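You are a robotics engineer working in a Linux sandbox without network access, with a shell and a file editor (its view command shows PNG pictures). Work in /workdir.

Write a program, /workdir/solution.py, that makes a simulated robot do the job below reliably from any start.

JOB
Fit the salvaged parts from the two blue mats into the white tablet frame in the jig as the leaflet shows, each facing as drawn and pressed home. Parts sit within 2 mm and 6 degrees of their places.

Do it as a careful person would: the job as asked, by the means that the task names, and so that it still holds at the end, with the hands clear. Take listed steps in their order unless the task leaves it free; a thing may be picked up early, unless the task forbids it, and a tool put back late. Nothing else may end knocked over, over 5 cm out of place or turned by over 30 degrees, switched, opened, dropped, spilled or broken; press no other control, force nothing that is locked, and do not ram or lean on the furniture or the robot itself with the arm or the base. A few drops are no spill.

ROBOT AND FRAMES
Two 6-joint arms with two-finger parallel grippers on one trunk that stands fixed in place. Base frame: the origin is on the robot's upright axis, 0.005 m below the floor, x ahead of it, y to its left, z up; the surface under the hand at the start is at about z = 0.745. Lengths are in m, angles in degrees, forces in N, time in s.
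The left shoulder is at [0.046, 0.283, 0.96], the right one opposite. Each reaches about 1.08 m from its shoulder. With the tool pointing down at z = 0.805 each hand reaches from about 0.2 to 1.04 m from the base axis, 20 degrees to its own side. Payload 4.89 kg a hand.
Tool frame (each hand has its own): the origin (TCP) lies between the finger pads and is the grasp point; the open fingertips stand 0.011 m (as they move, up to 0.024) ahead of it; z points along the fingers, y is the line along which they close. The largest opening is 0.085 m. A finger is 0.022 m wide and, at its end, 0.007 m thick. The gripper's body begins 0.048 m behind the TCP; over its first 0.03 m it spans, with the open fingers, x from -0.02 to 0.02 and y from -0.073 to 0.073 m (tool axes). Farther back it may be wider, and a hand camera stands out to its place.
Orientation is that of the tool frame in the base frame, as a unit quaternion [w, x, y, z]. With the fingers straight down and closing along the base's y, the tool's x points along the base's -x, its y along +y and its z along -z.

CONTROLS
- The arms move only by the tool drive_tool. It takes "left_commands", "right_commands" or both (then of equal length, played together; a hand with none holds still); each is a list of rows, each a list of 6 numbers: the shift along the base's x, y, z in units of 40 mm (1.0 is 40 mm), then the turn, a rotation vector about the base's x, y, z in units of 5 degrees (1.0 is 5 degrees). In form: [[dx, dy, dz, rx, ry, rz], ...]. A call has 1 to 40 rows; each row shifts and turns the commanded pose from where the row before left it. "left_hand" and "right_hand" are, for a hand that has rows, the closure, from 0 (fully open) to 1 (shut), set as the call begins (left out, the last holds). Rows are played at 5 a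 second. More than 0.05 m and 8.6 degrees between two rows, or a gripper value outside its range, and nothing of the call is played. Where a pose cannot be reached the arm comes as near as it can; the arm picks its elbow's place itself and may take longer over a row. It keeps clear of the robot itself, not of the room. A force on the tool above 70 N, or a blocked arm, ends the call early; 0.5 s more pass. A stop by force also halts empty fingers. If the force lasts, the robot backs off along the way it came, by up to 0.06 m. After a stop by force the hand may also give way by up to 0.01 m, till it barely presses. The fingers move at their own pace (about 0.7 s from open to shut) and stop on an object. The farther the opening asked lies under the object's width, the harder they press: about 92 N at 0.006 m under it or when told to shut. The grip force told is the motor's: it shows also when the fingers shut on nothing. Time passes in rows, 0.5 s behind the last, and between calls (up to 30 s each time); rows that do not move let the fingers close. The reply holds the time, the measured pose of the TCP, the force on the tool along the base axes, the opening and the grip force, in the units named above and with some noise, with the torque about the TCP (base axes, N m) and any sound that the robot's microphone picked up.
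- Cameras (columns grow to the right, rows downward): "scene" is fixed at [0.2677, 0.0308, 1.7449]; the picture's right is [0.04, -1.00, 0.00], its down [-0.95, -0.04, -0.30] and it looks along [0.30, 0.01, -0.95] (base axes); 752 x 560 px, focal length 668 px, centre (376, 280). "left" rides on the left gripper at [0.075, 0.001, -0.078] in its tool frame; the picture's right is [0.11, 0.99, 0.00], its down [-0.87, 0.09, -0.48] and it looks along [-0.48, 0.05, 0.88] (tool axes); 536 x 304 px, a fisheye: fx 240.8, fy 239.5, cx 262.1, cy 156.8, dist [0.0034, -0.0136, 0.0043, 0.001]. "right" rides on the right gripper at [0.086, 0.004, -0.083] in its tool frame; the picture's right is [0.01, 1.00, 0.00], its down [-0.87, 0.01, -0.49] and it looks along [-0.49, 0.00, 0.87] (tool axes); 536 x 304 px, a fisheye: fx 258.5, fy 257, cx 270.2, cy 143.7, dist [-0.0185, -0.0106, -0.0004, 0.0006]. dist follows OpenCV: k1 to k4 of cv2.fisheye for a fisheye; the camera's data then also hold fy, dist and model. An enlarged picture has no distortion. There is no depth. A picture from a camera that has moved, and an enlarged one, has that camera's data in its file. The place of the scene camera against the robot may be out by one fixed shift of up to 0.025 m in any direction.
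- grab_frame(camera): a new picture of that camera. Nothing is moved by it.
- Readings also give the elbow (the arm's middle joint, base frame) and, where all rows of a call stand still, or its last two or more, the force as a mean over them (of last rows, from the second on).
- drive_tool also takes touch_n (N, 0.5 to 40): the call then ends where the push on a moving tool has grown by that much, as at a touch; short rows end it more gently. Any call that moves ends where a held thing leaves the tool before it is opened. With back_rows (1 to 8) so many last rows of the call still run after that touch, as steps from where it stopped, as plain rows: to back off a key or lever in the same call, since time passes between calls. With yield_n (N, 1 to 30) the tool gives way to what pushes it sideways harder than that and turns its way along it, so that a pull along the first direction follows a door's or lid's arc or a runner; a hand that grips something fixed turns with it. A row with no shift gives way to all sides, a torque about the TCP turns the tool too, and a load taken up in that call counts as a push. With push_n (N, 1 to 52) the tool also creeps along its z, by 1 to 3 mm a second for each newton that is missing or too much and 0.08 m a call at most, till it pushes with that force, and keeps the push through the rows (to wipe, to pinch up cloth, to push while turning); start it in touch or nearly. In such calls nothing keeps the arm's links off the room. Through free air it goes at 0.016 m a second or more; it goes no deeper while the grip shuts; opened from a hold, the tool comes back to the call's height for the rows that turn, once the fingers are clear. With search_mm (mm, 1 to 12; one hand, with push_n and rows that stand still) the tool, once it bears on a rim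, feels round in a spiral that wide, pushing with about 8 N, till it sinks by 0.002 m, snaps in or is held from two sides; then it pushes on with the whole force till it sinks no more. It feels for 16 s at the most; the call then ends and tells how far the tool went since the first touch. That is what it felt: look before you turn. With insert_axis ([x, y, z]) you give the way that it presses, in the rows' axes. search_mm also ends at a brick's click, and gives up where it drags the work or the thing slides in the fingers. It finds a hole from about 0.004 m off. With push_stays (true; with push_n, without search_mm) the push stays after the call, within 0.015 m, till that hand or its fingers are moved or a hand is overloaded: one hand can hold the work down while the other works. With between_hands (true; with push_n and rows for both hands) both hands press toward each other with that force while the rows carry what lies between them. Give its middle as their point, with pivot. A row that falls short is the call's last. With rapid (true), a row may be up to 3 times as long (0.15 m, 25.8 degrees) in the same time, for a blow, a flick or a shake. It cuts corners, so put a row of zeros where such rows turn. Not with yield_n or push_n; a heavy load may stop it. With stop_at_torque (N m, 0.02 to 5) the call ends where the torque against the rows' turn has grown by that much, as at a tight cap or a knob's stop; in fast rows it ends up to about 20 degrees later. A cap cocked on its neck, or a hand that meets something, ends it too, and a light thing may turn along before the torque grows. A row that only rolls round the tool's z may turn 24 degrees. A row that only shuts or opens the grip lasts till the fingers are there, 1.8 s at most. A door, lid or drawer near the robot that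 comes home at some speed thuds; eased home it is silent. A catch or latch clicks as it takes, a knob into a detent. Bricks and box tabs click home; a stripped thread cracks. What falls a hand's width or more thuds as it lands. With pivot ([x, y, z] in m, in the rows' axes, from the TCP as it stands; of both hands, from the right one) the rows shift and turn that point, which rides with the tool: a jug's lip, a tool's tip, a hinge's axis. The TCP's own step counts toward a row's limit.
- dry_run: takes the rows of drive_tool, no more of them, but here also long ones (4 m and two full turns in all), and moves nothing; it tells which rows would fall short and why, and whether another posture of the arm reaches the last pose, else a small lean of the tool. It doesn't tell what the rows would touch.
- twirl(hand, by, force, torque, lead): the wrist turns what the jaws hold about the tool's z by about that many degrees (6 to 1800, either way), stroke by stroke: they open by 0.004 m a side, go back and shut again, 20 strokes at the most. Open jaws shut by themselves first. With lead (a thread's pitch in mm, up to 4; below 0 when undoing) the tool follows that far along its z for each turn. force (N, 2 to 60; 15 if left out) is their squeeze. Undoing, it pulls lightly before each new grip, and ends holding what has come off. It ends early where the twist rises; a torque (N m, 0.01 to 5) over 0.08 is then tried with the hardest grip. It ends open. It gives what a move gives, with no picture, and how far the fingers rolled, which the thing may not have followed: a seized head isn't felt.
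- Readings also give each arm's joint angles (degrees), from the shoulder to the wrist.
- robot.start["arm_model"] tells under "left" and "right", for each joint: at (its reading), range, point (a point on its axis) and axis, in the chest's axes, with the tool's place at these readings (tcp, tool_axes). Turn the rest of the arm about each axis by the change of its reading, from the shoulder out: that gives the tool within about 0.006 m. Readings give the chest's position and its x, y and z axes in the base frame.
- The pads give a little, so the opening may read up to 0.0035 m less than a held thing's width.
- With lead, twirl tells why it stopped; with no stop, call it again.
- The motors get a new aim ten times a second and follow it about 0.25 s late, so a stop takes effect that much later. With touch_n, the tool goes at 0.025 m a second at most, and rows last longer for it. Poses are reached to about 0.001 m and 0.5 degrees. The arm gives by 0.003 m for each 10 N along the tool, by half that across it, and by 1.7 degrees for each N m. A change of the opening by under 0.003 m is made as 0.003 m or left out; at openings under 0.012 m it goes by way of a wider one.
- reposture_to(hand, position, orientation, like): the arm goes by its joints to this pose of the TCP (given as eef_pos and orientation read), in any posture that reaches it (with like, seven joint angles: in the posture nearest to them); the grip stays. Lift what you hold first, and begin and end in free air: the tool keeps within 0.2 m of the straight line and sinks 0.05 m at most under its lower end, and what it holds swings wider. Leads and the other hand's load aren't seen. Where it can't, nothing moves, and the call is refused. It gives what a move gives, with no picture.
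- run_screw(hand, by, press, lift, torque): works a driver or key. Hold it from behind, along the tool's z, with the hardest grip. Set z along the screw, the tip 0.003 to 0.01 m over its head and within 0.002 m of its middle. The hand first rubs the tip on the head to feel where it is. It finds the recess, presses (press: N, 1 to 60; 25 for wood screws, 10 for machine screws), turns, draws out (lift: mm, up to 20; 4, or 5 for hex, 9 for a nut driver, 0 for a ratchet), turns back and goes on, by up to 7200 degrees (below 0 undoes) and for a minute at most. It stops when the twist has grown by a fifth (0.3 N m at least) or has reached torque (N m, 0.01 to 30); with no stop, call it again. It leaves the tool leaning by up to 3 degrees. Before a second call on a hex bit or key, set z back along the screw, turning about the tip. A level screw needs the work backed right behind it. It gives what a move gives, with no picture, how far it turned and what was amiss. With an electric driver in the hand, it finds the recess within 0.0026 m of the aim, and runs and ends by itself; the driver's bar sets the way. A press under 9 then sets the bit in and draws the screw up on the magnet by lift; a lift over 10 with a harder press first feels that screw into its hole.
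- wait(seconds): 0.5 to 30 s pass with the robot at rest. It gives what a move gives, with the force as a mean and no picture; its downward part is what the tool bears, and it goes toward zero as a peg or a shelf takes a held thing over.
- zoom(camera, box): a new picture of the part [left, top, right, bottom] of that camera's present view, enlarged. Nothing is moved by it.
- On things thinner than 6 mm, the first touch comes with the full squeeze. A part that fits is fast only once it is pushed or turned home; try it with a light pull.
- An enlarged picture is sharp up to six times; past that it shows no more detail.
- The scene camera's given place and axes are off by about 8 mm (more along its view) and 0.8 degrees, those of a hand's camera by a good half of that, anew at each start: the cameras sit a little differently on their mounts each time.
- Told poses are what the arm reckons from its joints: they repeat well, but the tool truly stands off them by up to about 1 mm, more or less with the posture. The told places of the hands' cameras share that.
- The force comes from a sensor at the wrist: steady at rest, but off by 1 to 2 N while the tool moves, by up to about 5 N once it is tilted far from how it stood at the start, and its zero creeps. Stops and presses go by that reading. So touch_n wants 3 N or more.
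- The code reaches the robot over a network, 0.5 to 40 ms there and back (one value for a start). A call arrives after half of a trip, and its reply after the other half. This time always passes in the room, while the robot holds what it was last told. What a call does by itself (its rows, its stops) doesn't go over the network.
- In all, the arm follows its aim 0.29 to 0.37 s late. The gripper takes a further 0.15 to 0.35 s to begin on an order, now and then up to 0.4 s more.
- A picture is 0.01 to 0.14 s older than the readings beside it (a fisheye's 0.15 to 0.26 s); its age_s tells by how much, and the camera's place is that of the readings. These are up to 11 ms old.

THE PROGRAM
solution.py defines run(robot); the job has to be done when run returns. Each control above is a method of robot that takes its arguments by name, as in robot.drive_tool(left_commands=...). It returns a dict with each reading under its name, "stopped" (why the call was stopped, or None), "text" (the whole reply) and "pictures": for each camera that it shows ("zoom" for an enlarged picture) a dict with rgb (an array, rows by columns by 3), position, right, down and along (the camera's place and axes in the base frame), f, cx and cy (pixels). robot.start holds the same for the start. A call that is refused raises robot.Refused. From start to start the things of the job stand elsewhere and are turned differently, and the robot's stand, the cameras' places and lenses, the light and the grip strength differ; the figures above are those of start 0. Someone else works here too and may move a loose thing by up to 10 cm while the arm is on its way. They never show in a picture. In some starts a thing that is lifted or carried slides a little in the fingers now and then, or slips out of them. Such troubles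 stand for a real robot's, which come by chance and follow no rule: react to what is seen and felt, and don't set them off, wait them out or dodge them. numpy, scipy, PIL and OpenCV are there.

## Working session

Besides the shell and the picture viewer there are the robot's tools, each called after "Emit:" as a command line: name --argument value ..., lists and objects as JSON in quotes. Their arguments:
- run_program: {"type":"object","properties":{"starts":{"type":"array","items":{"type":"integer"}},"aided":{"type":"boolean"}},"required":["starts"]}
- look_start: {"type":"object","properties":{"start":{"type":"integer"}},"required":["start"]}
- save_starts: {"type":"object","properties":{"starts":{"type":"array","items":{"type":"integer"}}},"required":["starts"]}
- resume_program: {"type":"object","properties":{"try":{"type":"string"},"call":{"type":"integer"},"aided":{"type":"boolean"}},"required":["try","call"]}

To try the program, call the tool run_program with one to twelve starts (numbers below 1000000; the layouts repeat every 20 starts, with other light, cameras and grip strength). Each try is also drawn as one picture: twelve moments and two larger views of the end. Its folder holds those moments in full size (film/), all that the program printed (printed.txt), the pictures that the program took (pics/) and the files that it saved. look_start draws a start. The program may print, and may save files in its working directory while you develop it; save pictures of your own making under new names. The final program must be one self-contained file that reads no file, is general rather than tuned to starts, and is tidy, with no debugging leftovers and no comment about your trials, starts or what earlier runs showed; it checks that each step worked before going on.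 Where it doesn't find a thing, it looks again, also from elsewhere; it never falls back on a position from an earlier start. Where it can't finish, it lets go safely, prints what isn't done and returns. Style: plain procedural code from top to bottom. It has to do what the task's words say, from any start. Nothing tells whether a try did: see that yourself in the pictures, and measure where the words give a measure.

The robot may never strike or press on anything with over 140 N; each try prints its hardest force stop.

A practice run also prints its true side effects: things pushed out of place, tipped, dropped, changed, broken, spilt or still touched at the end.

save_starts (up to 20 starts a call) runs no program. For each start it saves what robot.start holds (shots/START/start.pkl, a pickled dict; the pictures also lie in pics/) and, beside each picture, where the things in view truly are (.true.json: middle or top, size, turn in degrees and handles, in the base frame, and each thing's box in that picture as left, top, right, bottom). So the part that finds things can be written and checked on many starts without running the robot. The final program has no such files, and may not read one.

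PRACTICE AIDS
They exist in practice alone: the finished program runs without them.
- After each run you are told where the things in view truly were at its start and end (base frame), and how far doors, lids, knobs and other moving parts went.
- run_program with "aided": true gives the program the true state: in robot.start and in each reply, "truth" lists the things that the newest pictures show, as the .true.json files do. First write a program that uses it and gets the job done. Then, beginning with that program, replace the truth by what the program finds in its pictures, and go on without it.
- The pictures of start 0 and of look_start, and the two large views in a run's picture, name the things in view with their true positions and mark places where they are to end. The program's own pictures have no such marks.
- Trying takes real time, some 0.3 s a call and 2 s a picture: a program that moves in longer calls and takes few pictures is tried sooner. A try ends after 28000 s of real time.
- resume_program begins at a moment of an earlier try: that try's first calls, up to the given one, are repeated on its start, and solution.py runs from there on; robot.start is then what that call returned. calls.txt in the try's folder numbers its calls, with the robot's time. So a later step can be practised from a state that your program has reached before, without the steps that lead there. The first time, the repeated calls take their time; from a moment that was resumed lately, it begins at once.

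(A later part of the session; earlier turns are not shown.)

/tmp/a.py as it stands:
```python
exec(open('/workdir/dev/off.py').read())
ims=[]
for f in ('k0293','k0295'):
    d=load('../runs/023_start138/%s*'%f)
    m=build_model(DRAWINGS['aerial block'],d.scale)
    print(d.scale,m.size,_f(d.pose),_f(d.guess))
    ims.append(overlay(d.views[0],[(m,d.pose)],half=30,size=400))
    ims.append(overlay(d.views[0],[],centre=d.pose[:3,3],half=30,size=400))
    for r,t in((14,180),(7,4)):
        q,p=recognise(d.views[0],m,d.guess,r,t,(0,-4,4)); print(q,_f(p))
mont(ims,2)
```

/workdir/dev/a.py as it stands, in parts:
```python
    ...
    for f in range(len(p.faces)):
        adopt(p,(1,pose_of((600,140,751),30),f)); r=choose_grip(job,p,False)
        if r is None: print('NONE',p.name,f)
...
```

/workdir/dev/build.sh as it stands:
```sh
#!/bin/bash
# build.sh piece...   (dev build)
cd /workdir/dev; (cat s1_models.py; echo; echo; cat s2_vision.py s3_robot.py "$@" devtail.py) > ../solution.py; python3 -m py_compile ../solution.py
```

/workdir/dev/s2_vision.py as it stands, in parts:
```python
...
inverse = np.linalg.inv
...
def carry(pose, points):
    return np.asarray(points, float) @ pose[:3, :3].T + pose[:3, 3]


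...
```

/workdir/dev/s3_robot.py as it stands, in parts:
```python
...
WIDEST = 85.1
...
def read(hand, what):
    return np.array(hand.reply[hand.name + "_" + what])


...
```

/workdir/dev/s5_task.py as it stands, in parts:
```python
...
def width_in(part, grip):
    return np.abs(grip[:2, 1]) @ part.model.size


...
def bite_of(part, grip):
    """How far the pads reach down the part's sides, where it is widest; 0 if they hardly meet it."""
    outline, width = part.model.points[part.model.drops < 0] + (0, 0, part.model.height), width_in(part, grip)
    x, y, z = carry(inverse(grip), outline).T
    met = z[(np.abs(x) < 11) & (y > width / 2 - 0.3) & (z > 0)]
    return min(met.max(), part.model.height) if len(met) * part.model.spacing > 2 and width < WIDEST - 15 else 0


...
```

```bash
cd /workdir/dev; python3 - <<'E'
s=open('s5_task.py').read()
s=s.replace("""    outline, width = part.model.points[part.model.drops < 0] + (0, 0, part.model.height), width_in(part, grip)
    x, y, z = carry(inverse(grip), outline).T
    met = z[(np.abs(x) < 11) & (y > width / 2 - 0.3) & (z > 0)]
    return min(met.max(), part.model.height) if len(met) * part.model.spacing > 2 and width < WIDEST - 15 else 0
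""","""    model, width = part.model, width_in(part, grip)
    x, y, z = carry(inverse(grip), model.points[model.drops >= 0] * (1, 1, 0) + (0, 0, model.height)).T
    met = z[(np.abs(x) < 11) & (y > width / 2 - 0.3) & (z > 0)]
    return min(met.max(), model.height) if len(met) * model.spacing > 2 and width < WIDEST - 15 else 0
""")
open('s5_task.py','w').write(s)
E
sed -i 's/pose_of((600,140,751),30)/pose_of((500,160,751),30)/' a.py; python3 a.py 2>&1 | cut -c10-130 | grep -v "^[0-9.]*$" | tail -70
```

```text
 charging board right face 0 seat 7.862 <0.00 0.00 0.00 | 90.00 0.00 0.00>
 charging board left face 0 seat 8.351 <0.00 0.00 0.00 | 90.00 0.00 0.00>
 charging board left face 1 bay 14.398 <0.00 0.00 0.00 | 0.00 0.00 0.00>
 charging board left face 2 bay 12.398 <0.00 0.00 0.00 | -90.00 0.00 0.00>
 main board left face 0 seat 7.101 <-52.00 0.00 0.00 | 0.00 0.00 0.00>
 main board left face 0 seat 6.437 <-52.00 0.00 0.00 | 0.00 0.00 0.00>
 square shield can left face 0 seat 6.738 <0.00 0.00 0.00 | 180.00 0.00 0.00>
 square shield can left face 0 seat 6.738 <0.00 0.00 0.00 | 0.00 0.00 0.00>
 square shield can left face 1 bay 12.398 <0.00 0.00 0.00 | 0.00 0.00 0.00>
 square shield can left face 2 bay 12.398 <0.00 0.00 0.00 | 0.00 0.00 0.00>
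 long shield can left face 0 seat 6.516 <0.00 0.00 0.00 | 90.00 0.00 0.00>
 long shield can left face 0 seat 6.516 <0.00 0.00 0.00 | 90.00 0.00 0.00>
 long shield can left face 1 bay 14.398 <0.00 0.00 0.00 | 0.00 0.00 0.00>
 long shield can left face 2 bay 12.398 <0.00 0.00 0.00 | -90.00 0.00 0.00>
 flex link right face 0 seat 6.499 <0.00 0.00 0.00 | 90.00 0.00 0.00>
 flex link left face 0 seat 7.163 <0.00 0.00 0.00 | 90.00 0.00 0.00>
 flex link left face 1 bay 12.398 <0.00 0.00 0.00 | -90.00 0.00 0.00>
 flex link left face 2 bay 12.398 <0.00 0.00 0.00 | -90.00 0.00 0.00>
 headphone jack right face 0 seat 7.467 <0.00 0.00 0.00 | 180.00 0.00 0.00>
 headphone jack left face 0 seat 6.201 <0.00 0.00 0.00 | 0.00 0.00 0.00>
 headphone jack left face 1 bay 12.398 <0.00 0.00 0.00 | 0.00 0.00 0.00>
 headphone jack left face 2 bay 12.398 <0.00 0.00 0.00 | 0.00 0.00 0.00>
 side key left face 0 seat 7.052 <0.00 0.00 0.00 | 90.00 0.00 0.00>
 side key left face 0 seat 7.052 <0.00 0.00 0.00 | 90.00 0.00 0.00>
 side key left face 1 bay 12.398 <0.00 0.00 0.00 | -90.00 0.00 0.00>
 side key left face 2 bay 12.398 <0.00 0.00 0.00 | -90.00 0.00 0.00>
 camera module left face 0 seat 7.339 <0.00 0.00 0.00 | 0.00 0.00 0.00>
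 camera module left face 0 seat 7.339 <0.00 0.00 0.00 | 0.00 0.00 0.00>
 camera module left face 1 bay 12.398 <0.00 0.00 0.00 | 0.00 0.00 0.00>
 camera module left face 2 bay 12.398 <0.00 0.00 0.00 | 0.00 0.00 0.00>
 aerial block right face 0 seat 8.078 <0.00 0.00 0.00 | 0.00 0.00 0.00>
 aerial block left face 0 seat 7.045 <0.00 0.00 0.00 | 0.00 0.00 0.00>
 aerial block left face 1 bay 12.398 <0.00 0.00 0.00 | 0.00 0.00 0.00>
 aerial block left face 2 bay 12.398 <0.00 0.00 0.00 | 0.00 0.00 0.00>
 buzzer motor right face 0 seat 7.066 <0.00 0.00 0.00 | 180.00 0.00 0.00>
 buzzer motor right face 0 seat 7.366 <0.00 0.00 0.00 | 0.00 0.00 0.00>
 buzzer motor left face 1 bay 12.398 <0.00 0.00 0.00 | 0.00 0.00 0.00>
 buzzer motor left face 2 bay 12.398 <0.00 0.00 0.00 | 0.00 0.00 0.00>
 narrow board left face 0 seat 10.225 <0.00 0.00 0.00 | 90.00 0.00 0.00>
 narrow board right face 0 seat 8.370 <0.00 0.00 0.00 | 90.00 0.00 0.00>
 narrow board left face 1 bay 14.398 <0.00 0.00 0.00 | 0.00 0.00 0.00>
 narrow board left face 2 bay 12.398 <0.00 0.00 0.00 | -90.00 0.00 0.00>
 speaker left face 0 seat 6.597 <0.00 0.00 0.00 | 180.00 0.00 0.00>
 speaker left face 0 seat 6.597 <0.00 0.00 0.00 | 0.00 0.00 0.00>
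 speaker left face 1 bay 12.398 <0.00 0.00 0.00 | 0.00 0.00 0.00>
 speaker left face 2 bay 12.398 <0.00 0.00 0.00 | 0.00 0.00 0.00>
 speaker right face 0 seat 6.658 <0.00 0.00 0.00 | 180.00 0.00 0.00>
 speaker right face 0 seat 7.366 <0.00 0.00 0.00 | 0.00 0.00 0.00>
 speaker left face 1 bay 12.398 <0.00 0.00 0.00 | 0.00 0.00 0.00>
 speaker left face 2 bay 12.398 <0.00 0.00 0.00 | 0.00 0.00 0.00>
 battery right face 0 seat 7.678 <0.00 0.00 0.00 | 90.00 0.00 0.00>
 battery left face 0 seat 8.216 <0.00 0.00 0.00 | 90.00 0.00 0.00>
 battery left face 0 seat 9.678 <0.00 0.00 0.00 | -90.00 0.00 0.00>
 battery right face 0 seat 8.366 <0.00 0.00 0.00 | 90.00 0.00 0.00>
```

```bash
cd /workdir/dev; ./build.sh s4_survey.py s5_task.py x8.py
```

```text
(no output)
```

Emit:
run_program --starts '[124,127,133,141,155]' --aided true

```text
start 124: the program ran to its end; ended at 2681 s after 1467 calls; force stops 0; side effects: none; picture: runs/025_start124/film.png
truly, at the start (base frame, m): flat tablet battery middle [0.615, 0.447, 0.751], turned 113.0 degrees; flat tablet battery middle [0.622, 0.342, 0.751], turned 73.0 degrees; black tablet speaker middle [0.425, 0.433, 0.751], turned 73.0 degrees; black tablet speaker middle [0.694, -0.157, 0.751], turned 1.0 degrees; green main board middle [0.51, 0.379, 0.751], turned 86.0 degrees; teal charging board middle [0.433, 0.38, 0.75], turned -1.0 degrees; long shield can middle [0.622, -0.153, 0.75], turned 84.0 degrees; square shield can middle [0.618, -0.221, 0.75], turned 104.0 degrees; orange flex link middle [0.547, -0.17, 0.75], turned 99.0 degrees; white headphone jack middle [0.477, -0.167, 0.752], turned 86.0 degrees; gold aerial block middle [0.696, -0.259, 0.751], turned -24.0 degrees; camera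 module middle [0.473, -0.241, 0.752], turned 76.0 degrees; red buzzer motor middle [0.55, -0.259, 0.751], turned 85.0 degrees; narrow blue board middle [0.626, -0.281, 0.75], turned -26.0 degrees; grey side key middle [0.436, 0.317, 0.751], turned 119.0 degrees; blue parts mat middle [0.583, -0.217, 0.744], turned -89.0 degrees
truly, at the end (base frame, m): flat tablet battery middle [0.621, 0.126, 0.754], turned -87.0 degrees; flat tablet battery middle [0.626, 0.045, 0.754], turned -87.0 degrees; black tablet speaker middle [0.583, 0.183, 0.754], turned -87.0 degrees; black tablet speaker middle [0.603, -0.018, 0.754], turned 94.0 degrees; green main board middle [0.548, 0.094, 0.754], turned -87.0 degrees; teal charging board middle [0.553, 0.001, 0.754], turned -87.0 degrees; long shield can middle [0.546, 0.131, 0.757], turned -86.0 degrees; square shield can middle [0.548, 0.094, 0.757], turned 94.0 degrees; orange flex link middle [0.552, 0.028, 0.757], turned 95.0 degrees; white headphone jack middle [0.539, 0.181, 0.755], turned -87.0 degrees; gold aerial block middle [0.628, 0.177, 0.754], turned -86.0 degrees; camera module middle [0.663, 0.185, 0.755], turned 93.0 degrees; red buzzer motor middle [0.647, -0.015, 0.755], turned 2.0 degrees; narrow blue board middle [0.676, -0.006, 0.754], turned -86.0 degrees; grey side key middle [0.641, 0.205, 0.755], turned 93.0 degrees; blue charging lead middle [0.462, 0.551, 0.74]

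start 127: the program ran to its end; ended at 4196 s after 2048 calls; force stops 0; side effects: none; picture: runs/025_start127/film.png
truly, at the start (base frame, m): flat tablet battery middle [0.654, -0.104, 0.744], turned 129.0 degrees; flat tablet battery middle [0.684, -0.21, 0.744], turned 122.0 degrees; black tablet speaker middle [0.634, 0.431, 0.746], turned -27.0 degrees; black tablet speaker middle [0.504, -0.205, 0.745], turned -51.0 degrees; green main board middle [0.576, -0.194, 0.744], turned -69.0 degrees; teal charging board middle [0.479, -0.153, 0.744], turned -165.0 degrees; long shield can middle [0.558, 0.431, 0.744], turned 88.0 degrees; square shield can middle [0.561, 0.374, 0.744], turned -86.0 degrees; orange flex link middle [0.486, 0.423, 0.744], turned -88.0 degrees; white headphone jack middle [0.418, 0.422, 0.746], turned -102.0 degrees; gold aerial block middle [0.636, 0.335, 0.745], turned 151.0 degrees; camera module middle [0.49, 0.333, 0.746], turned 78.0 degrees; red buzzer motor middle [0.427, 0.346, 0.746], turned -87.0 degrees; narrow blue board middle [0.564, 0.308, 0.745], turned -159.0 degrees; grey side key middle [0.519, -0.271, 0.745], turned 106.0 degrees; blue parts mat middle [0.524, 0.372, 0.737], turned -88.0 degrees
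truly, at the end (base frame, m): flat tablet battery middle [0.665, 0.1, 0.749], turned -69.0 degrees; flat tablet battery middle [0.636, 0.179, 0.75], turned -70.0 degrees; black tablet speaker middle [0.661, 0.03, 0.748], turned -69.0 degrees; black tablet speaker middle [0.58, 0.224, 0.752], turned -70.0 degrees; green main board middle [0.573, 0.124, 0.75], turned -70.0 degrees; teal charging board middle [0.606, 0.034, 0.747], turned -70.0 degrees; long shield can middle [0.564, 0.389, 0.737], turned 18.0 degrees; square shield can middle [0.565, 0.418, 0.737], turned -90.0 degrees; orange flex link middle [0.597, 0.06, 0.751], turned -70.0 degrees; white headphone jack middle [0.537, 0.209, 0.752], turned -70.0 degrees; gold aerial block middle [0.627, 0.232, 0.751], turned -69.0 degrees; camera module middle [0.66, 0.25, 0.752], turned -70.0 degrees; red buzzer motor middle [0.705, 0.047, 0.748], turned -69.0 degrees; narrow blue board middle [0.731, 0.065, 0.747], turned -69.0 degrees; grey side key middle [0.419, 0.57, 0.733], turned 52.0 degrees; blue charging lead middle [0.465, 0.602, 0.735]

start 133: the program ran to its end; ended at 2762 s after 1419 calls; force stops 0; side effects: none; picture: runs/025_start133/film.png
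truly, at the start (base frame, m): flat tablet battery middle [0.67, 0.37, 0.749], turned -71.0 degrees; flat tablet battery middle [0.694, 0.273, 0.749], turned -58.0 degrees; black tablet speaker middle [0.501, 0.326, 0.749], turned 127.0 degrees; black tablet speaker middle [0.522, 0.271, 0.749], turned 82.0 degrees; green main board middle [0.594, 0.286, 0.749], turned 96.0 degrees; teal charging board middle [0.648, -0.287, 0.749], turned -63.0 degrees; long shield can middle [0.585, -0.284, 0.749], turned -72.0 degrees; square shield can middle [0.581, -0.34, 0.749], turned -62.0 degrees; orange flex link middle [0.518, -0.292, 0.749], turned -89.0 degrees; white headphone jack middle [0.455, -0.291, 0.75], turned 95.0 degrees; gold aerial block middle [0.586, -0.396, 0.749], turned 92.0 degrees; camera module middle [0.518, -0.375, 0.751], turned -89.0 degrees; red buzzer motor middle [0.458, -0.359, 0.75], turned -74.0 degrees; narrow blue board middle [0.65, -0.376, 0.749], turned 92.0 degrees; grey side key middle [0.535, 0.214, 0.749], turned -74.0 degrees; blue parts mat middle [0.551, -0.338, 0.742], turned -89.0 degrees
truly, at the end (base frame, m): flat tablet battery middle [0.663, 0.001, 0.752], turned -93.0 degrees; flat tablet battery middle [0.659, -0.08, 0.752], turned -93.0 degrees; black tablet speaker middle [0.629, 0.064, 0.753], turned 87.0 degrees; black tablet speaker middle [0.628, -0.142, 0.753], turned -92.0 degrees; green main board middle [0.584, -0.023, 0.752], turned -93.0 degrees; teal charging board middle [0.58, -0.118, 0.752], turned -93.0 degrees; long shield can middle [0.586, 0.015, 0.755], turned -93.0 degrees; square shield can middle [0.584, -0.023, 0.755], turned -3.0 degrees; orange flex link middle [0.581, -0.09, 0.755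], turned -93.0 degrees; white headphone jack middle [0.585, 0.067, 0.753], turned -93.0 degrees; gold aerial block middle [0.675, 0.053, 0.752], turned -93.0 degrees; camera module middle [0.711, 0.057, 0.753], turned 87.0 degrees; red buzzer motor middle [0.674, -0.144, 0.753], turned 177.0 degrees; narrow blue board middle [0.704, -0.137, 0.752], turned -93.0 degrees; grey side key middle [0.691, 0.08, 0.753], turned -93.0 degrees; white battery middle [0.489, -0.569, 0.75], turned -77.0 degrees

start 141: the program ran to its end; ended at 4451 s after 2200 calls; force stops 5, the hardest at 96 N; side effects: none; picture: runs/025_start141/film.png
truly, at the start (base frame, m): flat tablet battery middle [0.715, 0.561, 0.757], turned -103.0 degrees; flat tablet battery middle [0.707, 0.466, 0.757], turned -79.0 degrees; black tablet speaker middle [0.521, 0.514, 0.757], turned -86.0 degrees; black tablet speaker middle [0.8, -0.007, 0.756], turned -9.0 degrees; green main board middle [0.599, 0.515, 0.757], turned 121.0 degrees; teal charging board middle [0.517, 0.569, 0.756], turned 154.0 degrees; long shield can middle [0.73, -0.017, 0.755], turned 66.0 degrees; square shield can middle [0.747, -0.068, 0.755], turned 117.0 degrees; orange flex link middle [0.662, -0.034, 0.755], turned -109.0 degrees; white headphone jack middle [0.592, -0.045, 0.757], turned 112.0 degrees; gold aerial block middle [0.75, -0.13, 0.756], turned -80.0 degrees; camera module middle [0.675, -0.119, 0.757], turned -79.0 degrees; red buzzer motor middle [0.605, -0.118, 0.756], turned -79.0 degrees; narrow blue board middle [0.817, -0.095, 0.755], turned -96.0 degrees; grey side key middle [0.517, 0.455, 0.757], turned -90.0 degrees; white battery middle [0.655, -0.37, 0.757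], turned -84.0 degrees
truly, at the end (base frame, m): flat tablet battery middle [0.715, 0.362, 0.745], turned -87.0 degrees; flat tablet battery middle [0.707, 0.466, 0.757], turned -79.0 degrees; black tablet speaker middle [0.672, 0.276, 0.759], turned -83.0 degrees; black tablet speaker middle [0.715, 0.181, 0.763], turned -163.0 degrees; green main board middle [0.643, 0.185, 0.759], turned -83.0 degrees; teal charging board middle [0.654, 0.093, 0.758], turned -83.0 degrees; long shield can middle [0.638, 0.222, 0.761], turned 97.0 degrees; square shield can middle [0.723, 0.148, 0.758], turned 24.0 degrees; orange flex link middle [0.651, 0.12, 0.762], turned -82.0 degrees; white headphone jack middle [0.628, 0.272, 0.76], turned -83.0 degrees; gold aerial block middle [0.717, 0.273, 0.759], turned -83.0 degrees; camera module middle [0.751, 0.283, 0.76], turned -172.0 degrees; red buzzer motor middle [0.749, 0.084, 0.759], turned 7.0 degrees; narrow blue board middle [0.777, 0.095, 0.758], turned -83.0 degrees; grey side key middle [0.708, 0.185, 0.759], turned 26.0 degrees; blue parts mat middle [0.628, 0.512, 0.749], turned -90.0 degrees

start 155: the program ran to its end; ended at 4394 s after 2200 calls; force stops 0; side effects: none; picture: runs/025_start155/film.png
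truly, at the start (base frame, m): flat tablet battery middle [0.658, 0.499, 0.759], turned 85.0 degrees; flat tablet battery middle [0.681, 0.4, 0.759], turned -87.0 degrees; black tablet speaker middle [0.482, 0.489, 0.759], turned 120.0 degrees; black tablet speaker middle [0.718, -0.196, 0.759], turned -29.0 degrees; green main board middle [0.565, 0.433, 0.759], turned -97.0 degrees; teal charging board middle [0.488, 0.429, 0.758], turned -2.0 degrees; long shield can middle [0.667, -0.153, 0.758], turned 42.0 degrees; square shield can middle [0.631, -0.21, 0.758], turned 33.0 degrees; orange flex link middle [0.595, -0.13, 0.758], turned -112.0 degrees; white headphone jack middle [0.54, -0.1, 0.759], turned 52.0 degrees; gold aerial block middle [0.607, -0.258, 0.758], turned 85.0 degrees; camera module middle [0.56, -0.208, 0.76], turned 49.0 degrees; red buzzer motor middle [0.511, -0.171, 0.759], turned 53.0 degrees; narrow blue board middle [0.675, -0.276, 0.758], turned -117.0 degrees; grey side key middle [0.5, 0.363, 0.759], turned -102.0 degrees; blue parts mat middle [0.605, -0.19, 0.751], turned -117.0 degrees
truly, at the end (base frame, m): flat tablet battery middle [0.656, 0.126, 0.761], turned -87.0 degrees; flat tablet battery middle [0.682, 0.4, 0.759], turned -87.0 degrees; black tablet speaker middle [0.62, 0.181, 0.762], turned 93.0 degrees; black tablet speaker middle [0.637, -0.01, 0.762], turned 93.0 degrees; green main board middle [0.586, 0.096, 0.762], turned -87.0 degrees; teal charging board middle [0.59, 0.008, 0.761], turned -87.0 degrees; long shield can middle [0.584, 0.132, 0.764], turned 93.0 degrees; square shield can middle [0.605, 0.053, 0.763], turned -87.0 degrees; orange flex link middle [0.589, 0.034, 0.764], turned -86.0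 degrees; white headphone jack middle [0.578, 0.18, 0.762], turned -87.0 degrees; gold aerial block middle [0.663, 0.175, 0.761], turned -87.0 degrees; camera module middle [0.696, 0.183, 0.762], turned -87.0 degrees; red buzzer motor middle [0.68, -0.008, 0.762], turned 2.0 degrees; narrow blue board middle [0.708, 0.001, 0.761], turned -87.0 degrees; grey side key middle [0.675, 0.202, 0.762], turned -87.0 degrees; bare tablet frame middle [0.64, 0.086, 0.761], turned -87.0 degrees
```

```bash
cd /workdir/dev; python3 sm.py ../runs/025_start124 ../runs/025_start133 | cut -c1-170
```

```text
../runs/025_start124
e
  57 chargi l g18/3.7 DROP e{0° -263,-141,-9 e1} 
    84 l0>seat(0,0,90,0 c6) g20/2.6 L1.6 *snap P7 
 111 main   l g19/3.6 DROP e{10° -233,-28,-1 e1} 
    138 l0>seat(-51,0,0,0 c18) g19/4.7 L3.2 *snap P14 
 167 square r g20/2.8 DROP e{8° 42,-46,4 e1} 
    195 l0>seat(0,0,0,0 c12) g0/1.8 w-6.7 MISS ee{8° 42,-46,4 e1} 
    219 l0>seat(-0,-8,90,25 c16) g20/-0.6 F1.00(-2.1,0.3,-0.5) L2.5 *snap P18 
 249 long   r g19/2.5 DROP e{8° 104,-30,2 e1} 
    276 l0>seat(7,-0,180,25 c17) g18/-1.8 L1.8 *snap P19 
 307 flex   r g18/5.0 STUCK e{3° 252,-74,-3 e0} 
    330 r0>seat(8,0,0,0 c12) g19/4.8 DROP e{180° 240,-60,-8 e0} 
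    349 r2>bay(-0,-4,-90,0 c15) g19/2.7 e{180° -0,15,1 e1} 
    367 TIP2 g19/-3.0 e{180° -7,15,1 e1} 
    390 TIP2 g19/-4.5 e{90° 5,16,6 e1} 
    413 TIP1 g19/11.9 e{0° 3,15,1 e1} 
    436 l0>seat(0,0,90,0 c7) g19/2.5 h0.6(0.2,0.4) L3.1 *snap P6 
 464 headph l q0.47 q0.25 g0/0.1 w-7.0 MISS e{0° 223,-147,-7 e1} 
    487 l0>bay(0,0,90,0 c19) g19/3.8 e{0° 0,14,3 e2} 
    505 l0>seat(0,0,0,0 c7) g32/3.8 DROP e{90° -84,-44,5 e1} 
    526 l1>bay(0,0,0,0 c14) g50/5.5 e{90° 0,14,5 e1} 
    543 TIP1 g19/8.3 e{0° 3,17,3 e0} 
    566 l0>seat(0,0,0,0 c7) g34/3.9 L1.3 *snap P1 
 592 side   l g48/4.1 DROP e{90° -242,-139,-8 e1} 
    617 l1>bay(10,0,0,0 c16) g19/3.2 e{90° 1,15,1 e1} 
    634 TIP1 g19/4.1 e{180° 3,15,2 e1} 
    657 l0>seat(0,0,90,0 c7) g18/3.8 L3.6 P28 NOSNAP e{180° 0,14,3 e1} 
    690 TIP2 g17/0.0 w-1.0 e{90° 6,17,2 e1} 
    713 TIP1 g20/4.3 e{0° 1,16,3 e1} 
    736 l0>seat(0,0,90,0 c7) g48/3.0 *snap L-0.6 
 757 camera l g27/3.8 DROP e{90° 109,-45,5 e0} 
    786 SLIDE e{90° 104,-35,5 e1} 
    797 l1>bay(0,0,0,0 c16) g50/6.3 w1.2 e{90° 0,15,5 e1} 
    815 TIP1 g26/11.8 e{180° 2,15,3 e1} 
    838 TIP2 g17/0.1 ee{90° 6,15,5 e1} 
    872 TIP1 g26/12.3 e{0° 1,16,3 e1} 
    895 l0>seat(0,0,0,0 c7) g28/3.5 h0.9(1.0,0.3) L1.1 R[-2.2 -0.7 -2] e{5° -99,63,4 e1} 
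    919 l0>seat(0,0,0,0 c9) g27/4.5 h0.5(-0.2,0.3) L1.4 *snap P12 
 948 aerial r g19/2.9 DROP e{0° 173,55,-13 e0} 
    975 l0>seat(0,0,0,0 c8) g19/0.7 h0.4(-0.6,0.2) L1.3 *snap P13 
1005 buzzer r g19/4.3 DROP e{0° 318,-64,-8 e0} 
    1032 r0>seat(0,0,0,0 c7) g18/4.3 h0.5(-0.1,-0.1) s0.6(3.8,-0.2) L-3.1 R[-3.2 0.0 0] e{12° 99,38,4 e1} 
    1056 r0>seat(-10,0,0,25 c14) g27/2.1 w2.4 MISS e{12° 99,38,4 e0} 
    1070 r0>seat(-8,0,0,0 c18) g17/4.3 L1.5 *snap P21 
1099 narrow r g18/3.3 DROP e{0° 326,10,-7 e0} 
    1126 r0>bay(0,0,0,0 c15) g30/3.4 e{0° -1,15,2 e1} 
    1144 l0>seat(0,0,90,0 c8) g19/3.1 L3.0 *snap P8 
1173 speake l g19/3.6 DROP e{0° -175,-56,-11 e1} 
    1202 l0>seat(0,0,0,0 c6) g18/4.2 L1.6 P51 flat0.3 
1245 speake r g19/3.9 DROP e{180° 228,40,-8 e1} 
    1272 r0>seat(0,0,0,0 c7) g20/3.5 L2.1 P52 flat0.0 
1315 batter l g19/3.1 DROP e{0° -275,31,1 e1} 
    1342 l0>seat(0,0,90,0 c8) g20/3.0 L0.9 P51 flat0.5 
1384 batter l g19/3.3 DROP e{7° -203,31,-6 e1} 
    1411 l0>seat(-0,-8,90,0 c11) g20/3.5 L1.8 P52 flat0.4 real 2683.633 cpu 438.179 
../runs/025_start133
espot:flex 0.532 
  56 chargi r g21/3.8 DROP e{0° 178,-12,-13 e0} 
    84 r0>seat(0,0,90,0 c6) g0/-1.1 w-6.7 MISS e{0° 178,-12,-13 e0} 
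    97 r0>seat(0,0,0,0 c8) g22/2.8 L1.3 *snap P32 
 130 main   l g21/4.7 DROP e{16° -130,-99,2 e1} 
    158 l0>seat(-52,0,180,0 c9) g20/4.3 SLIP e{0° -11,-59,3 e0} 
    180 l0>seat(-52,0,180,0 c20) g0/1.1 w-6.9 MISS e{0° -10,-58,3 e0} 
    195 l0>seat(-52,0,180,0 c28) g0/1.4 w-7.2 MISS e{0° -13,-58,3 e0} 
    210 r0>seat(38,-0,180,0 c29) g21/4.9 L1.6 *snap P30 
 243 square r g21/3.3 DROP e{24° 293,-44,-4 e0} 
    271 r0>seat(-0,-10,90,25 c14) g22/-1.1 L0.6 *snap P13 
 299 long   r g21/3.8 DROP e{0° 177,-48,-13 e0} 
    327 r0>seat(0,0,90,0 c7) g20/1.8 L1.1 *snap P38 
 360 flex   r g21/5.3 DROP e{4° 226,-101,-10 e0} 
    388 r0>seat(8,0,0,0 c14) g21/1.5 w-2.9 MISS e{4° 225,-101,-10 e0} 
    403 r0>seat(0,9,90,0 c13) g2/2.4 w-6.4 MISS e{4° 223,-100,-10 e1} 
    416 r0>seat(19,0,0,0 c18) g0/0.7 w-6.4 MISS e{4° 221,-102,-10 e0} 
    429 SLIDE e{4° 221,-103,-10 e0} 
    440 r0>seat(0,4,90,0 c11) g0/1.9 w-6.7 MISS e{5° 216,-103,-10 e0} 
    453 r0>seat(8,-0,180,0 c15) g0/-0.2 w-9.1 MISS e{5° 216,-103,-10 e1} 
    466 r0>seat(12,0,0,0 c17) g0/0.6 w-8.0 MISS e{5° 216,-103,-10 e0} 
    479 SLIDE e{5° 215,-103,-10 e0} 
    490 r0>seat(4,-0,180,0 c16) g0/-0.3 w-5.9 MISS e{5° 215,-103,-10 e0} 
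    503 r0>seat(0,6,90,0 c17) g20/3.6 L2.0 *snap P7 
 531 headph r g22/3.0 DROP e{90° 67,-109,-9 e0} 
    559 r1>bay(-11,0,0,0 c16) g4/8.6 e{90° -1,15,5 e0} 
    577 TIP1 g21/9.1 e{180° 3,16,3 e1} 
    599 TIP2 g21/0.8 e{90° 5,15,5 e0} 
    621 TIP1 g22/8.8 e{0° 4,16,3 e0} 
    643 r0>seat(0,0,180,0 c7) g22/3.1 L0.7 *snap P13 
 673 side   l g4/3.1 DROP e{90° -150,5,-12 e1} 
    697 l1>bay(0,3,90,0 c15) g20/4.2 e{90° 1,15,1 e0} 
    716 TIP1 g20/4.4 e{0° 1,15,2 e0} 
    738 l0>seat(0,0,90,0 c8) g5/2.8 L2.6 *snap P4 q0.53 R[0.1 9.5 -3] 
 763 camera r g19/4.1 DROP e{0° 185,-40,-11 e0} 
    791 r0>seat(0,0,180,0 c8) g18/4.3 L1.2 *snap P0 
 818 aerial r g21/3.6 DROP e{0° 40,9,1 e0} 
    846 l0>seat(0,0,180,0 c8) g20/2.4 h0.4(-0.2,-0.7) L2.5 *snap P8 
 876 buzzer r g15/4.4 DROP e{180° 263,-88,-8 e1} 
    904 r2>bay(0,0,0,0 c12) g15/3.6 SLIP e{180° 244,-80,-8 e1} 
    923 r2>bay(0,0,0,0 c12) g15/3.5 e{180° -0,15,2 e0} 
    941 TIP2 g13/-1.7 e{90° 6,14,6 e1} 
    963 TIP1 g15/9.3 e{0° 9,15,2 e0} 
    985 r0>seat(0,0,180,0 c7) g8/3.7 L-0.1 *snap P0 
1011 narrow r g20/3.7 DROP e{0° 311,33,-9 e1} 
    1039 r0>seat(0,0,90,0 c9) g21/2.9 L2.2 *snap P14 
1069 speake l g20/3.7 DROP e{0° -183,-62,-11 e1} 
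    1097 l0>seat(0,0,180,0 c7) g0/-0.0 w-6.4 MISS e{0° -183,-63,-11 e1} 
    1110 l0>bay(0,0,90,0 c15) g21/4.6 SLIP e{0° 0,6,3 e0} 
    1130 l0>seat(0,0,180,0 c7) g21/4.2 h0.9(-1.4,-0.6) L1.6 P53 flat0.1 
1174 speake l g21/4.1 DROP e{0° -154,-90,-12 e1} 
    1202 r0>seat(0,0,180,0 c7) g21/3.1 L0.7 P52 flat0.0 
1247 batter l g21/3.6 DROP e{18° -244,21,-3 e1} 
    1274 l0>seat(-0,-10,90,25 c36) g21/-1.9 SLIP e{14° -151,20,0 e1} 
    1293 l0>seat(0,0,90,0 c9) g21/3.5 L1.8 P52 flat0.2 
1336 batter l g21/3.9 DROP e{0° -304,38,-2 e1} 
    1364 l0>seat(0,0,90,0 c8) g21/3.6 L0.8 P53 flat0.3 real 2799.365 cpu 457.879 
```

```bash
cd /workdir/dev; python3 sm.py ../runs/025_start127 | cut -c1-150
```

```text
../runs/025_start127
espot:aerial 0.437 e
  68 chargi r g20/3.3 DROP e{21° 188,-201,-7 e1} 
    98 r0>seat(-0,-8,90,25 c12) g19/-0.7 h0.5(-0.0,-1.3) s0.7(-0.1,-1.6) L1.9 *snap P0 
 125 main   r g20/4.2 DROP e{14° 79,-90,5 e0} 
    154 l0>seat(-53,0,0,0 c25) g20/4.2 L1.3 F0.99(-3.6,-1.1,-2.1) R[2.4 0.9 -1] e{1° -11,-57,4 e1} 
    179 l0>seat(-53,0,0,0 c18) g20/3.2 L1.8 *snap P0 *pop *snap 
 206 square l t2.0 g0/0.7 w-6.7 MISS e{0° -254,51,-7 e44} 
    227 l0>seat(-15,0,0,25 c13) g20/-1.9 DROP e{0° -255,53,-7 e28} 
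    247 l0>seat(0,0,0,0 c6) g0/-0.5 w-6.7 MISS e{0° -255,54,-7 e28} 
    260 l0>seat(0,0,0,0 c6) g0/-7.9 w-6.7 MISS e{45° -253,59,-8 e25} 
    273 l0>seat(0,0,0,0 c16) g0/-7.0 w-7.5 MISS e{31° -252,61,-9 e24} 
    286 SLIDE e{30° -264,57,-9 e25} 
    297 l0>seat(0,0,0,0 c6) g0/-0.4 w-6.7 MISS e{30° -264,57,-9 e25} 
    310 l0>seat(0,0,0,0 c6) g0/-7.6 w-6.7 MISS e{23° -264,60,-10 e24} 
    323 l0>seat(0,0,0,0 c16) g0/-1.2 w-7.1 MISS e{23° -264,60,-10 e25} 
    336 SLIDE e{23° -264,60,-10 e25} 
    347 l0>seat(0,0,0,0 c6) g0/-0.9 w-7.5 MISS e{23° -264,60,-10 e24} 
    360 l0>seat(0,0,0,0 c6) g0/-7.3 w-6.7 MISS e{23° -264,60,-10 e24} 
    373 l0>seat(0,0,0,0 c15) g0/-1.2 w-7.1 MISS e{23° -264,60,-10 e24} 
    386 SLIDE e{23° -264,60,-10 e23} 
    397 l0>seat(0,0,0,0 c6) g0/-0.6 w-7.1 MISS e{23° -264,60,-10 e24} 
    410 l0>seat(0,0,0,0 c6) g0/-5.6 w-7.5 MISS e{27° -267,60,-10 e27} 
    423 l0>seat(-10,0,0,25 c17) g0/-5.8 w-7.5 MISS e{26° -267,63,-10 e27} 
    436 SLIDE e{26° -267,63,-10 e27} 
    447 l0>seat(0,0,0,0 c6) g0/-1.3 w-7.9 MISS e{25° -267,63,-11 e26} 
    460 l0>seat(0,0,0,0 c6) g0/-5.0 w-7.1 MISS e{0° -267,63,-14 e27} 
    473 l0>seat(0,0,0,0 c16) g0/-1.4 w-7.5 MISS e{0° -267,63,-14 e27} 
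    486 SLIDE e{0° -267,63,-14 e27} 
    497 l0>seat(0,0,0,0 c6) g0/-0.9 w-7.1 MISS e{0° -267,63,-14 e27} 
    510 l0>seat(0,9,90,0 c14) g0/-1.0 w-6.7 MISS GAVEUP Traceback (most recent call last): 
 520 long   l q0.00 GONE xe{0° -239,53,-14 e31} 
    536 l0>seat(-3,0,0,0 c12) g0/-11.2 w-7.5 MISS ee{0° -239,53,-14 e31} 
    558 l0>seat(-4,0,0,25 c18) g0/-11.3 w-6.7 MISS ee{0° -239,53,-14 e31} 
    580 l0>seat(-19,0,0,25 c24) g0/-4.2 w-7.5 MISS row 1 steps farther than a row can; nothing moved row 1 steps farther than a row can; nothing moved
 653 flex   l g20/4.1 DROP e{8° -48,-40,4 e0} 
    683 l0>seat(-23,0,0,0 c20) g20/2.7 L1.2 *snap P25 
 716 headph l g21/3.4 DROP e{0° -179,-61,-16 e0} 
    746 l0>seat(-8,0,0,25 c12) g20/-0.1 *snap L-1.0 
 769 side   l g4/3.3 MISS xxxeS0.59 eS0.66 eS0.77 eS0.31 xS0.82 e*thud S0.57 e{90° -489,-3,-22 e410} 
    860 l0>seat(-0,-7,90,25 c13) g15/1.0 w-2.7 MISS ex{90° -489,-3,-22 e411} 
    881 l1>bay(15,0,0,0 c19) g17/-1.5 w-5.5 MISS ex{90° -489,-3,-22 e436} 
    901 SLIDE ex{90° -489,-3,-22 e436} 
    919 l1>bay(-0,-4,-90,0 c14) g1/0.1 w-6.2 MISS ex{90° -489,-3,-22 e411} 
    939 l1>bay(15,0,0,0 c21) g17/-1.6 w-5.5 MISS ex{90° -489,-3,-22 e436} 
    959 l1>bay(-15,0,0,0 c18) g17/-0.8 w-5.5 MISS ex{90° -489,-3,-22 e411} 
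    979 SLIDE ex{90° -489,-3,-22 e411} 
    997 l1>bay(15,0,0,0 c18) g17/-1.2 w-5.5 MISS exe{90° -489,-3,-22 e411} 
    1023 l0>seat(-0,-7,90,25 c13) g2/2.6 w-2.7 MISS ee{90° -489,-3,-22 e437} 
    1048 l0>seat(0,0,90,0 c7) g17/4.9 w-4.3 MISS e{90° -489,-3,-22 e444} 
    1061 SLIDE e{90° -489,-3,-22 e466} 
    1072 l0>seat(-0,-10,90,25 c13) g17/-9.2 w-4.3 MISS e{90° -489,-3,-22 e488} 
    1085 l0>seat(-0,-7,90,25 c16) g17/-8.9 w-4.3 MISS e{90° -489,-3,-22 e510} 
    1098 l0>seat(-0,-12,90,25 c19) g16/-7.7 w-4.3 MISS e{90° -489,-3,-22 e518} 
    1111 SLIDE e{90° -489,-3,-22 e517} 
    1122 l0>seat(0,0,90,0 c7) g17/-6.0 w-4.3 MISS e{90° -489,-3,-22 e516} 
    1135 l0>seat(0,0,90,0 c16) g18/-5.9 w-4.3 MISS e{90° -489,-3,-22 e518} 
    1148 l0>seat(-0,-15,90,25 c23) g17/-10.5 w-4.3 MISS e{90° -489,-3,-22 e517} 
    1161 SLIDE e{90° -489,-3,-22 e517} 
    1172 l0>seat(0,0,90,0 c7) g17/-6.5 w-4.3 MISS e{90° -489,-3,-22 e526} 
    1185 l0>seat(0,0,90,0 c12) g17/-5.9 w-4.3 MISS ee{90° -489,-3,-22 e526} 
    1209 l0>seat(0,0,90,0 c22) g17/-6.5 w-4.3 MISS e{90° -489,-3,-22 e526} 
    1222 SLIDE GAVEUP Traceback (most recent call last): 
1232 camera l g20/4.4 DROP e{0° -191,7,-11 e0} 
    1262 l0>bay(-7,0,0,0 c15) g18/4.5 e{1° -2,16,3 e0} 
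    1280 l0>seat(0,0,0,0 c6) g21/4.6 F0.30(-5.0,-2.3,1.4) FA h0.8(1.0,-0.3) L0.4 *snap P0 
1310 aerial l q0.36 GONE exe{35° -200,75,-7 e0} 
    1331 l2>bay(-15,0,0,25 c33) g19/-2.7 e{1° 1,16,2 e0} 
    1349 l0>seat(0,0,0,0 c7) g20/2.2 DROP e{1° -15,16,2 e0} 
    1369 l0>seat(0,0,0,0 c6) g20/2.4 L1.6 *snap P8 
1399 buzzer l g17/3.6 DROP e{9° -81,-39,4 e0} 
    1429 l0>seat(0,0,0,0 c9) g18/1.9 L1.9 *snap P11 
1458 narrow l g20/3.1 DROP e{0° -147,7,-16 e0} 
    1486 SLIDE e{0° -148,7,-16 e0} 
    1497 SLIDE e{0° -155,12,-16 e0} 
    1508 l0>bay(-17,0,0,0 c19) g0/-1.9 w-7.8 MISS e{0° -155,12,-16 e0} 
    1521 l0>bay(-20,0,0,0 c29) g0/-1.4 w-7.0 MISS e{0° -155,12,-16 e0} 
    1534 l0>bay(-17,0,0,0 c36) g0/-1.9 w-6.2 MISS e{0° -155,12,-16 e0} 
    1547 SLIDE ee{0° -159,17,-17 e1} 
    1567 l0>bay(-12,0,0,0 c17) g0/-1.4 w-7.4 MISS e{0° -159,17,-17 e1} 
    1580 l0>bay(-14,0,0,0 c25) g0/-1.5 w-7.8 MISS ee{0° -159,17,-17 e1} 
    1602 l0>bay(-20,0,0,0 c32) g0/-2.0 w-8.2 MISS e{0° -159,17,-17 e1} 
    1615 SLIDE e{0° -165,26,-17 e1} 
    1626 l0>bay(0,0,0,0 c14) g0/-1.4 w-7.8 MISS e{0° -165,26,-17 e1} 
    1639 l0>bay(-12,0,0,0 c21) g0/-1.9 w-7.8 MISS e{0° -165,26,-17 e1} 
    1652 l0>bay(-3,0,0,0 c28) g0/-1.8 w-7.0 MISS e{0° -165,26,-17 e1} 
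    1665 SLIDE e{0° -166,27,-17 e0} 
    1676 l0>bay(0,0,0,0 c14) g19/2.7 e{1° 1,14,2 e0} 
    1694 l0>seat(0,0,90,0 c8) g20/2.1 h0.4(0.5,-0.5) s0.8(0.6,1.5) L1.1 *snap P1 
1721 speake l g20/3.1 DROP e{0° 185,-187,-5 e1} 
    1751 l0>seat(0,0,0,0 c7) g20/3.2 h0.9(-1.1,0.2) L2.4 P53 flat-0.1 
1795 speake l q0.00 GONE xeee{0° -325,105,-6 e0} 
    1822 l0>seat(0,0,0,0 c7) g19/4.1 DROP e{9° -115,49,6 e0} 
    1842 l0>seat(-10,0,0,25 c14) g19/1.1 L1.9 P50 flat0.1 
1886 batter r g20/3.6 DROP e{2° 14,7,4 e0} 
    1915 l0>seat(0,0,90,0 c7) g20/3.2 L1.2 P51 flat0.3 
1959 batter l g20/3.9 DROP e{4° 170,-36,4 e1} 
    1989 l0>seat(0,0,90,0 c8) g19/3.1 L1.5 P53 flat0.4 R[0.2 -0.9 0] real 4110.714 cpu 1023.103 
```

```bash
cd /workdir/dev; python3 sm.py ../runs/025_start141 ../runs/025_start155 | cut -c1-130 | awk '{ if ($0 ~ /^    /) {n++; if (n<=7) print} else {n=0; print}}'
```

```text
../runs/025_start141
espot:flex 0.484 
  55 chargi l g16/3.8 DROP e{0° -381,-131,-8 e1} 
    84 l0>bay(-0,-2,-90,0 c14) g13/2.7 e{0° 1,16,0 e1} 
    101 l0>seat(0,0,90,0 c8) g14/2.2 L2.4 *snap P25 
 131 main   l g18/3.6 DROP e{2° -67,-56,5 e0} 
    158 l0>seat(-51,0,0,0 c6) g13/3.8 L2.2 *snap P26 
 189 square r g13/2.5 DROP eee{7° 83,-30,3 e93} 
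    231 l1>bay(0,0,0,0 c24) g59/6.9 w-2.5 MISS ex{7° 82,-30,3 e88} 
    249 l1>bay(-10,0,0,25 c35) g63/-1.7 w-1.0 STOP@257 the left arm was stopped: stopped in row 4 (left hand): the force on the to
    272 l2>bay(-5,0,0,25 c19) g17/-2.1 e{180° 0,16,2 e1} 
    289 TIP2 REACH e{180° 0,16,2 e1} 
    305 TIP2 REACH e{180° 0,16,2 e1} 
    321 l2>bay(0,0,0,0 c12) STOP@325 g0/-0.9 w-6.9 MISS e{180° -0,17,2 e1} 
    334 SLIDE e{180° 17,19,2 e1} 
 549 long   l g18/3.1 DROP e{0° 26,-16,2 e0} 
    579 l0>seat(0,0,90,0 c7) g16/-0.0 h0.5(-0.5,-0.6) s0.5(-0.3,-3.8) L-0.0 *snap P14 
 608 flex   l g14/4.5 DROP e{1° 112,-58,5 e1} 
    638 l0>seat(0,0,90,0 c10) g14/1.5 h0.6(-0.2,0.3) L1.7 *snap P7 
 666 headph l GONE e{0° 212,-131,1 e0} 
    678 l0>seat(0,0,180,0 c7) g44/3.9 DROP e{90° 15,-90,4 e1} 
    700 l1>bay(0,1,-90,0 c14) g16/3.4 e{90° 1,16,5 e1} 
    717 TIP1 g15/8.5 e{0° 3,15,3 e0} 
    740 l0>bay(-0,-2,90,0 c15) g14/3.1 e{0° 0,15,3 e1} 
    757 l0>bay(0,0,-90,0 c14) g15/2.9 e{0° 0,15,3 e0} 
    774 l0>seat(0,0,0,0 c10) g46/4.2 L1.8 *snap P37 
 808 side   l g28/4.3 DROP e{90° -152,5,-11 e0} 
    833 l1>bay(-10,0,0,0 c16) g56/-9.0 w-5.3 MISS e{90° -152,5,-11 e0} 
    846 l1>bay(0,6,-90,0 c16) g0/-9.0 w-7.2 MISS e{90° -152,5,-11 e0} 
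    859 l1>bay(-12,0,0,0 c24) g56/-7.0 w-5.3 MISS e{90° -152,5,-11 e0} 
    872 SLIDE e{90° -173,4,-11 e0} 
    883 l1>bay(0,0,-90,0 c12) g18/3.3 e{90° -0,15,3 e0} 
    900 TIP1 g15/4.7 e{0° -0,15,3 e0} 
    923 l0>seat(0,0,90,0 c7) g28/3.8 L1.5 P26 NOSNAP e{0° -0,15,3 e1} 
1213 camera l g15/4.1 DROP e{15° 47,19,5 e0} 
    1243 l0>seat(0,0,0,0 c11) g35/3.3 L1.5 *snap P6 
1271 aerial S e{0° 317,-3,-0 e1} 
    1282 l0>seat(0,0,0,0 c9) g18/4.3 DROP exxxS0.00 S0.00 S0.00 S0.82 e{0° 128,12,1 e1} 
    1338 l0>seat(4,0,0,0 c16) g0/-2.4 w-7.4 MISS e{0° 128,12,1 e1} 
    1351 l0>seat(7,0,0,0 c24) g14/2.4 L1.7 *snap P8 
1379 buzzer l g14/4.1 DROP e{0° 201,-54,-6 e0} 
    1408 SLIDE e{0° 206,-41,-6 e1} 
    1419 l0>seat(0,0,0,0 c8) g14/3.2 h0.6(0.0,0.0) L2.2 *snap P20 
1450 narrow S ee{55° 318,80,-4 e0} 
    1473 r0>seat(-0,-5,90,25 c38) g14/0.6 DROP e{170° 173,101,-9 e1} 
    1496 l2>bay(4,-0,180,25 c29) g41/-2.2 e{180° 1,15,8 e0} 
    1513 l2>bay(0,7,-90,25 c35) g17/2.6 e{180° -0,16,8 e1} 
    1530 l2>bay(0,7,-90,0 c26) g16/4.6 e{180° 1,15,8 e1} 
    1547 TIP2 REACH e{180° 1,15,8 e1} 
    1563 l2>bay(0,7,-90,25 c44) g14/2.6 e{180° -7,15,2 e1} 
    1580 TIP2 REACH e{180° -7,15,2 e1} 
1700 speake l g16/4.5 DROP e{180° -217,-75,-10 e0} 
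    1729 l0>seat(0,0,0,0 c6) g13/3.6 L2.5 P53 flat0.0 
1772 speake r q0.35 GONE e{0° 225,80,-0 e0} 
    1782 r0>seat(0,0,0,0 c8) g14/3.9 DROP e{0° 195,60,-6 e64} 
    1804 l2>bay(-0,-17,-90,0 c21) g1/-0.0 w-7.1 MISS ee{0° 195,60,-6 e1} 
    1827 l0>seat(-15,0,0,25 c19) REACH e{0° 195,60,-6 e0} 
    1839 l0>bay(0,23,-90,0 c21) g16/4.8 e{11° 2,15,7 e0} 
    1857 l0>bay(0,15,-90,0 c17) g18/4.6 e{12° -0,15,7 e1} 
    1874 l0>bay(0,15,-90,0 c18) g14/4.5 e{9° 3,17,6 e1} 
    1891 l0>bay(0,19,-90,0 c18) g13/4.5 e{9° 3,17,6 e1} 
2177 batter l g15/3.4 DROP Traceback (most recent call last): real 4114.324 cpu 891.243 
../runs/025_start155
e
  58 chargi l g25/4.5 DROP e{10° 9,-68,3 e0} 
    85 l0>seat(-0,-8,90,25 c16) g21/-0.6 L2.1 *snap P25 
 115 main   l g27/2.9 DROP e{9° -177,-56,-3 e1} 
    142 l0>seat(0,0,0,0 c20) g1/1.3 w-5.8 MISS ee{9° -176,-56,-3 e1} 
    164 l0>seat(-49,0,0,0 c27) g22/1.2 w-4.4 MISS e{9° -176,-54,-3 e0} 
    179 l0>seat(9,0,0,0 c29) g25/5.3 L2.0 *snap P27 
 210 square r g27/2.9 DROP e{0° 224,-31,-9 e0} 
    237 r0>seat(0,7,90,0 c13) g0/-0.4 w-7.2 MISS e{0° 223,-29,-9 e1} 
    250 r0>seat(0,7,90,0 c13) g20/1.9 SLIP eeexS0.45 eS0.58 eS0.40 eS0.06 S0.60 eS0.87 eS0.38 eS0.68 xS0.43 eS0.68 eS0.46 eS0.58 e
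 573 long   r g21/4.0 DROP e{14° 190,-16,-9 e0} 
    600 r0>seat(0,0,0,0 c14) g0/-0.2 w-7.9 MISS e{13° 190,-14,-9 e1} 
    613 l0>seat(-10,0,0,25 c19) g21/1.0 L3.7 *snap P14 
 643 flex   r g21/4.9 DROP e{0° 207,-53,-9 e1} 
    670 r0>seat(-0,-9,90,0 c13) g26/2.3 h0.5(0.1,0.2) L2.2 *snap P6 
 697 headph l g47/3.1 DROP e{90° 93,-92,3 e1} 
    726 l1>bay(-4,0,0,0 c15) g70/5.2 e{90° -1,15,5 e0} 
    744 TIP1 g21/8.1 e{180° 3,15,3 e0} 
    767 TIP2 g21/-1.1 e{180° -6,14,3 e0} 
    790 TIP2 g20/-0.3 e{0° 11,16,3 e0} 
    813 l0>seat(0,0,0,0 c7) g48/3.1 L1.6 *snap P14 
 841 side   l g68/3.2 DROP e{0° -249,-98,-7 e0} 
    864 l0>seat(0,0,90,0 c7) g68/4.3 L2.9 P27 NOSNAP e{0° -0,15,3 e1} 
    897 TIP2 g21/-1.1 e{90° 3,11,2 e1} 
    920 TIP1 g26/3.8 e{180° 3,16,3 e0} 
    943 l0>seat(0,0,90,0 c7) g68/4.2 L3.5 P26 NOSNAP e{180° -1,15,3 e1} 
    976 TIP2 g21/-1.5 e{180° 2,18,3 e1} 
    999 l0>seat(0,0,90,0 c7) g68/3.4 L0.3 P26 NOSNAP e{180° 0,15,3 e1} 
    1032 TIP2 g21/-0.6 e{90° 7,16,2 e1} 
1440 camera l g13/4.4 DROP e{0° 263,-81,-7 e1} 
    1469 l0>seat(0,0,0,0 c8) g16/3.4 L1.1 *snap P-0 
1497 aerial r g21/3.5 DROP e{15° 125,-7,3 e0} 
    1524 l2>bay(0,0,0,0 c17) g31/3.0 e{0° -3,15,2 e0} 
    1542 l0>seat(0,0,0,0 c7) g26/2.8 L1.7 *snap P6 
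1570 buzzer r g28/3.8 DROP e{180° 178,-48,-8 e1} 
    1597 l2>bay(0,0,0,0 c12) g24/4.5 e{180° 0,15,3 e0} 
    1615 TIP2 g30/-0.1 ee{90° -0,11,7 e1} 
    1649 TIP1 g29/-0.5 e{0° 16,16,2 e0} 
    1672 l0>seat(0,0,0,0 c8) g28/4.4 L1.4 *snap P0 
1699 narrow r g21/4.5 DROP e{180° 353,10,-8 e0} 
    1726 r2>bay(0,12,-90,0 c22) g3/1.6 w-8.8 MISS e{180° 357,8,-8 e1} 
    1739 r2>bay(0,8,-90,25 c24) g12/-4.1 e{180° 0,15,2 e0} 
    1757 TIP2 g20/-4.6 e{180° -13,11,2 e1} 
    1780 TIP2 g26/-3.7 e{180° -8,14,2 e0} 
    1803 TIP2 g26/-5.9 e{180° -2,16,2 e1} 
    1826 TIP2 g21/-4.4 e{180° -11,17,2 e1} 
    1849 TIP2 g21/-4.2 e{180° -16,13,2 e0} 
1968 speake l g20/3.6 DROP e{0° -403,-136,0 e0} 
    1995 l0>seat(0,0,0,0 c6) g26/3.5 L1.1 P52 flat-0.2 
2038 speake r g26/4.3 DROP e{0° 193,28,-12 e0} 
    2065 r0>seat(0,0,0,0 c16) g1/0.3 w-8.5 MISS e{0° 191,30,-12 e1} 
    2078 r0>bay(-0,-4,-90,0 c16) g21/4.2 e{0° -1,15,3 e1} 
    2096 l0>seat(0,0,0,0 c7) g21/3.8 L1.5 P51 flat0.2 
2138 batter l g21/3.4 DROP e{8° -79,23,7 e0} 
    2165 l0>seat(0,0,90,0 c12) g21/3.9 L1.3 P52 Traceback (most recent call last): real 4476.304 cpu 1030.843 
```

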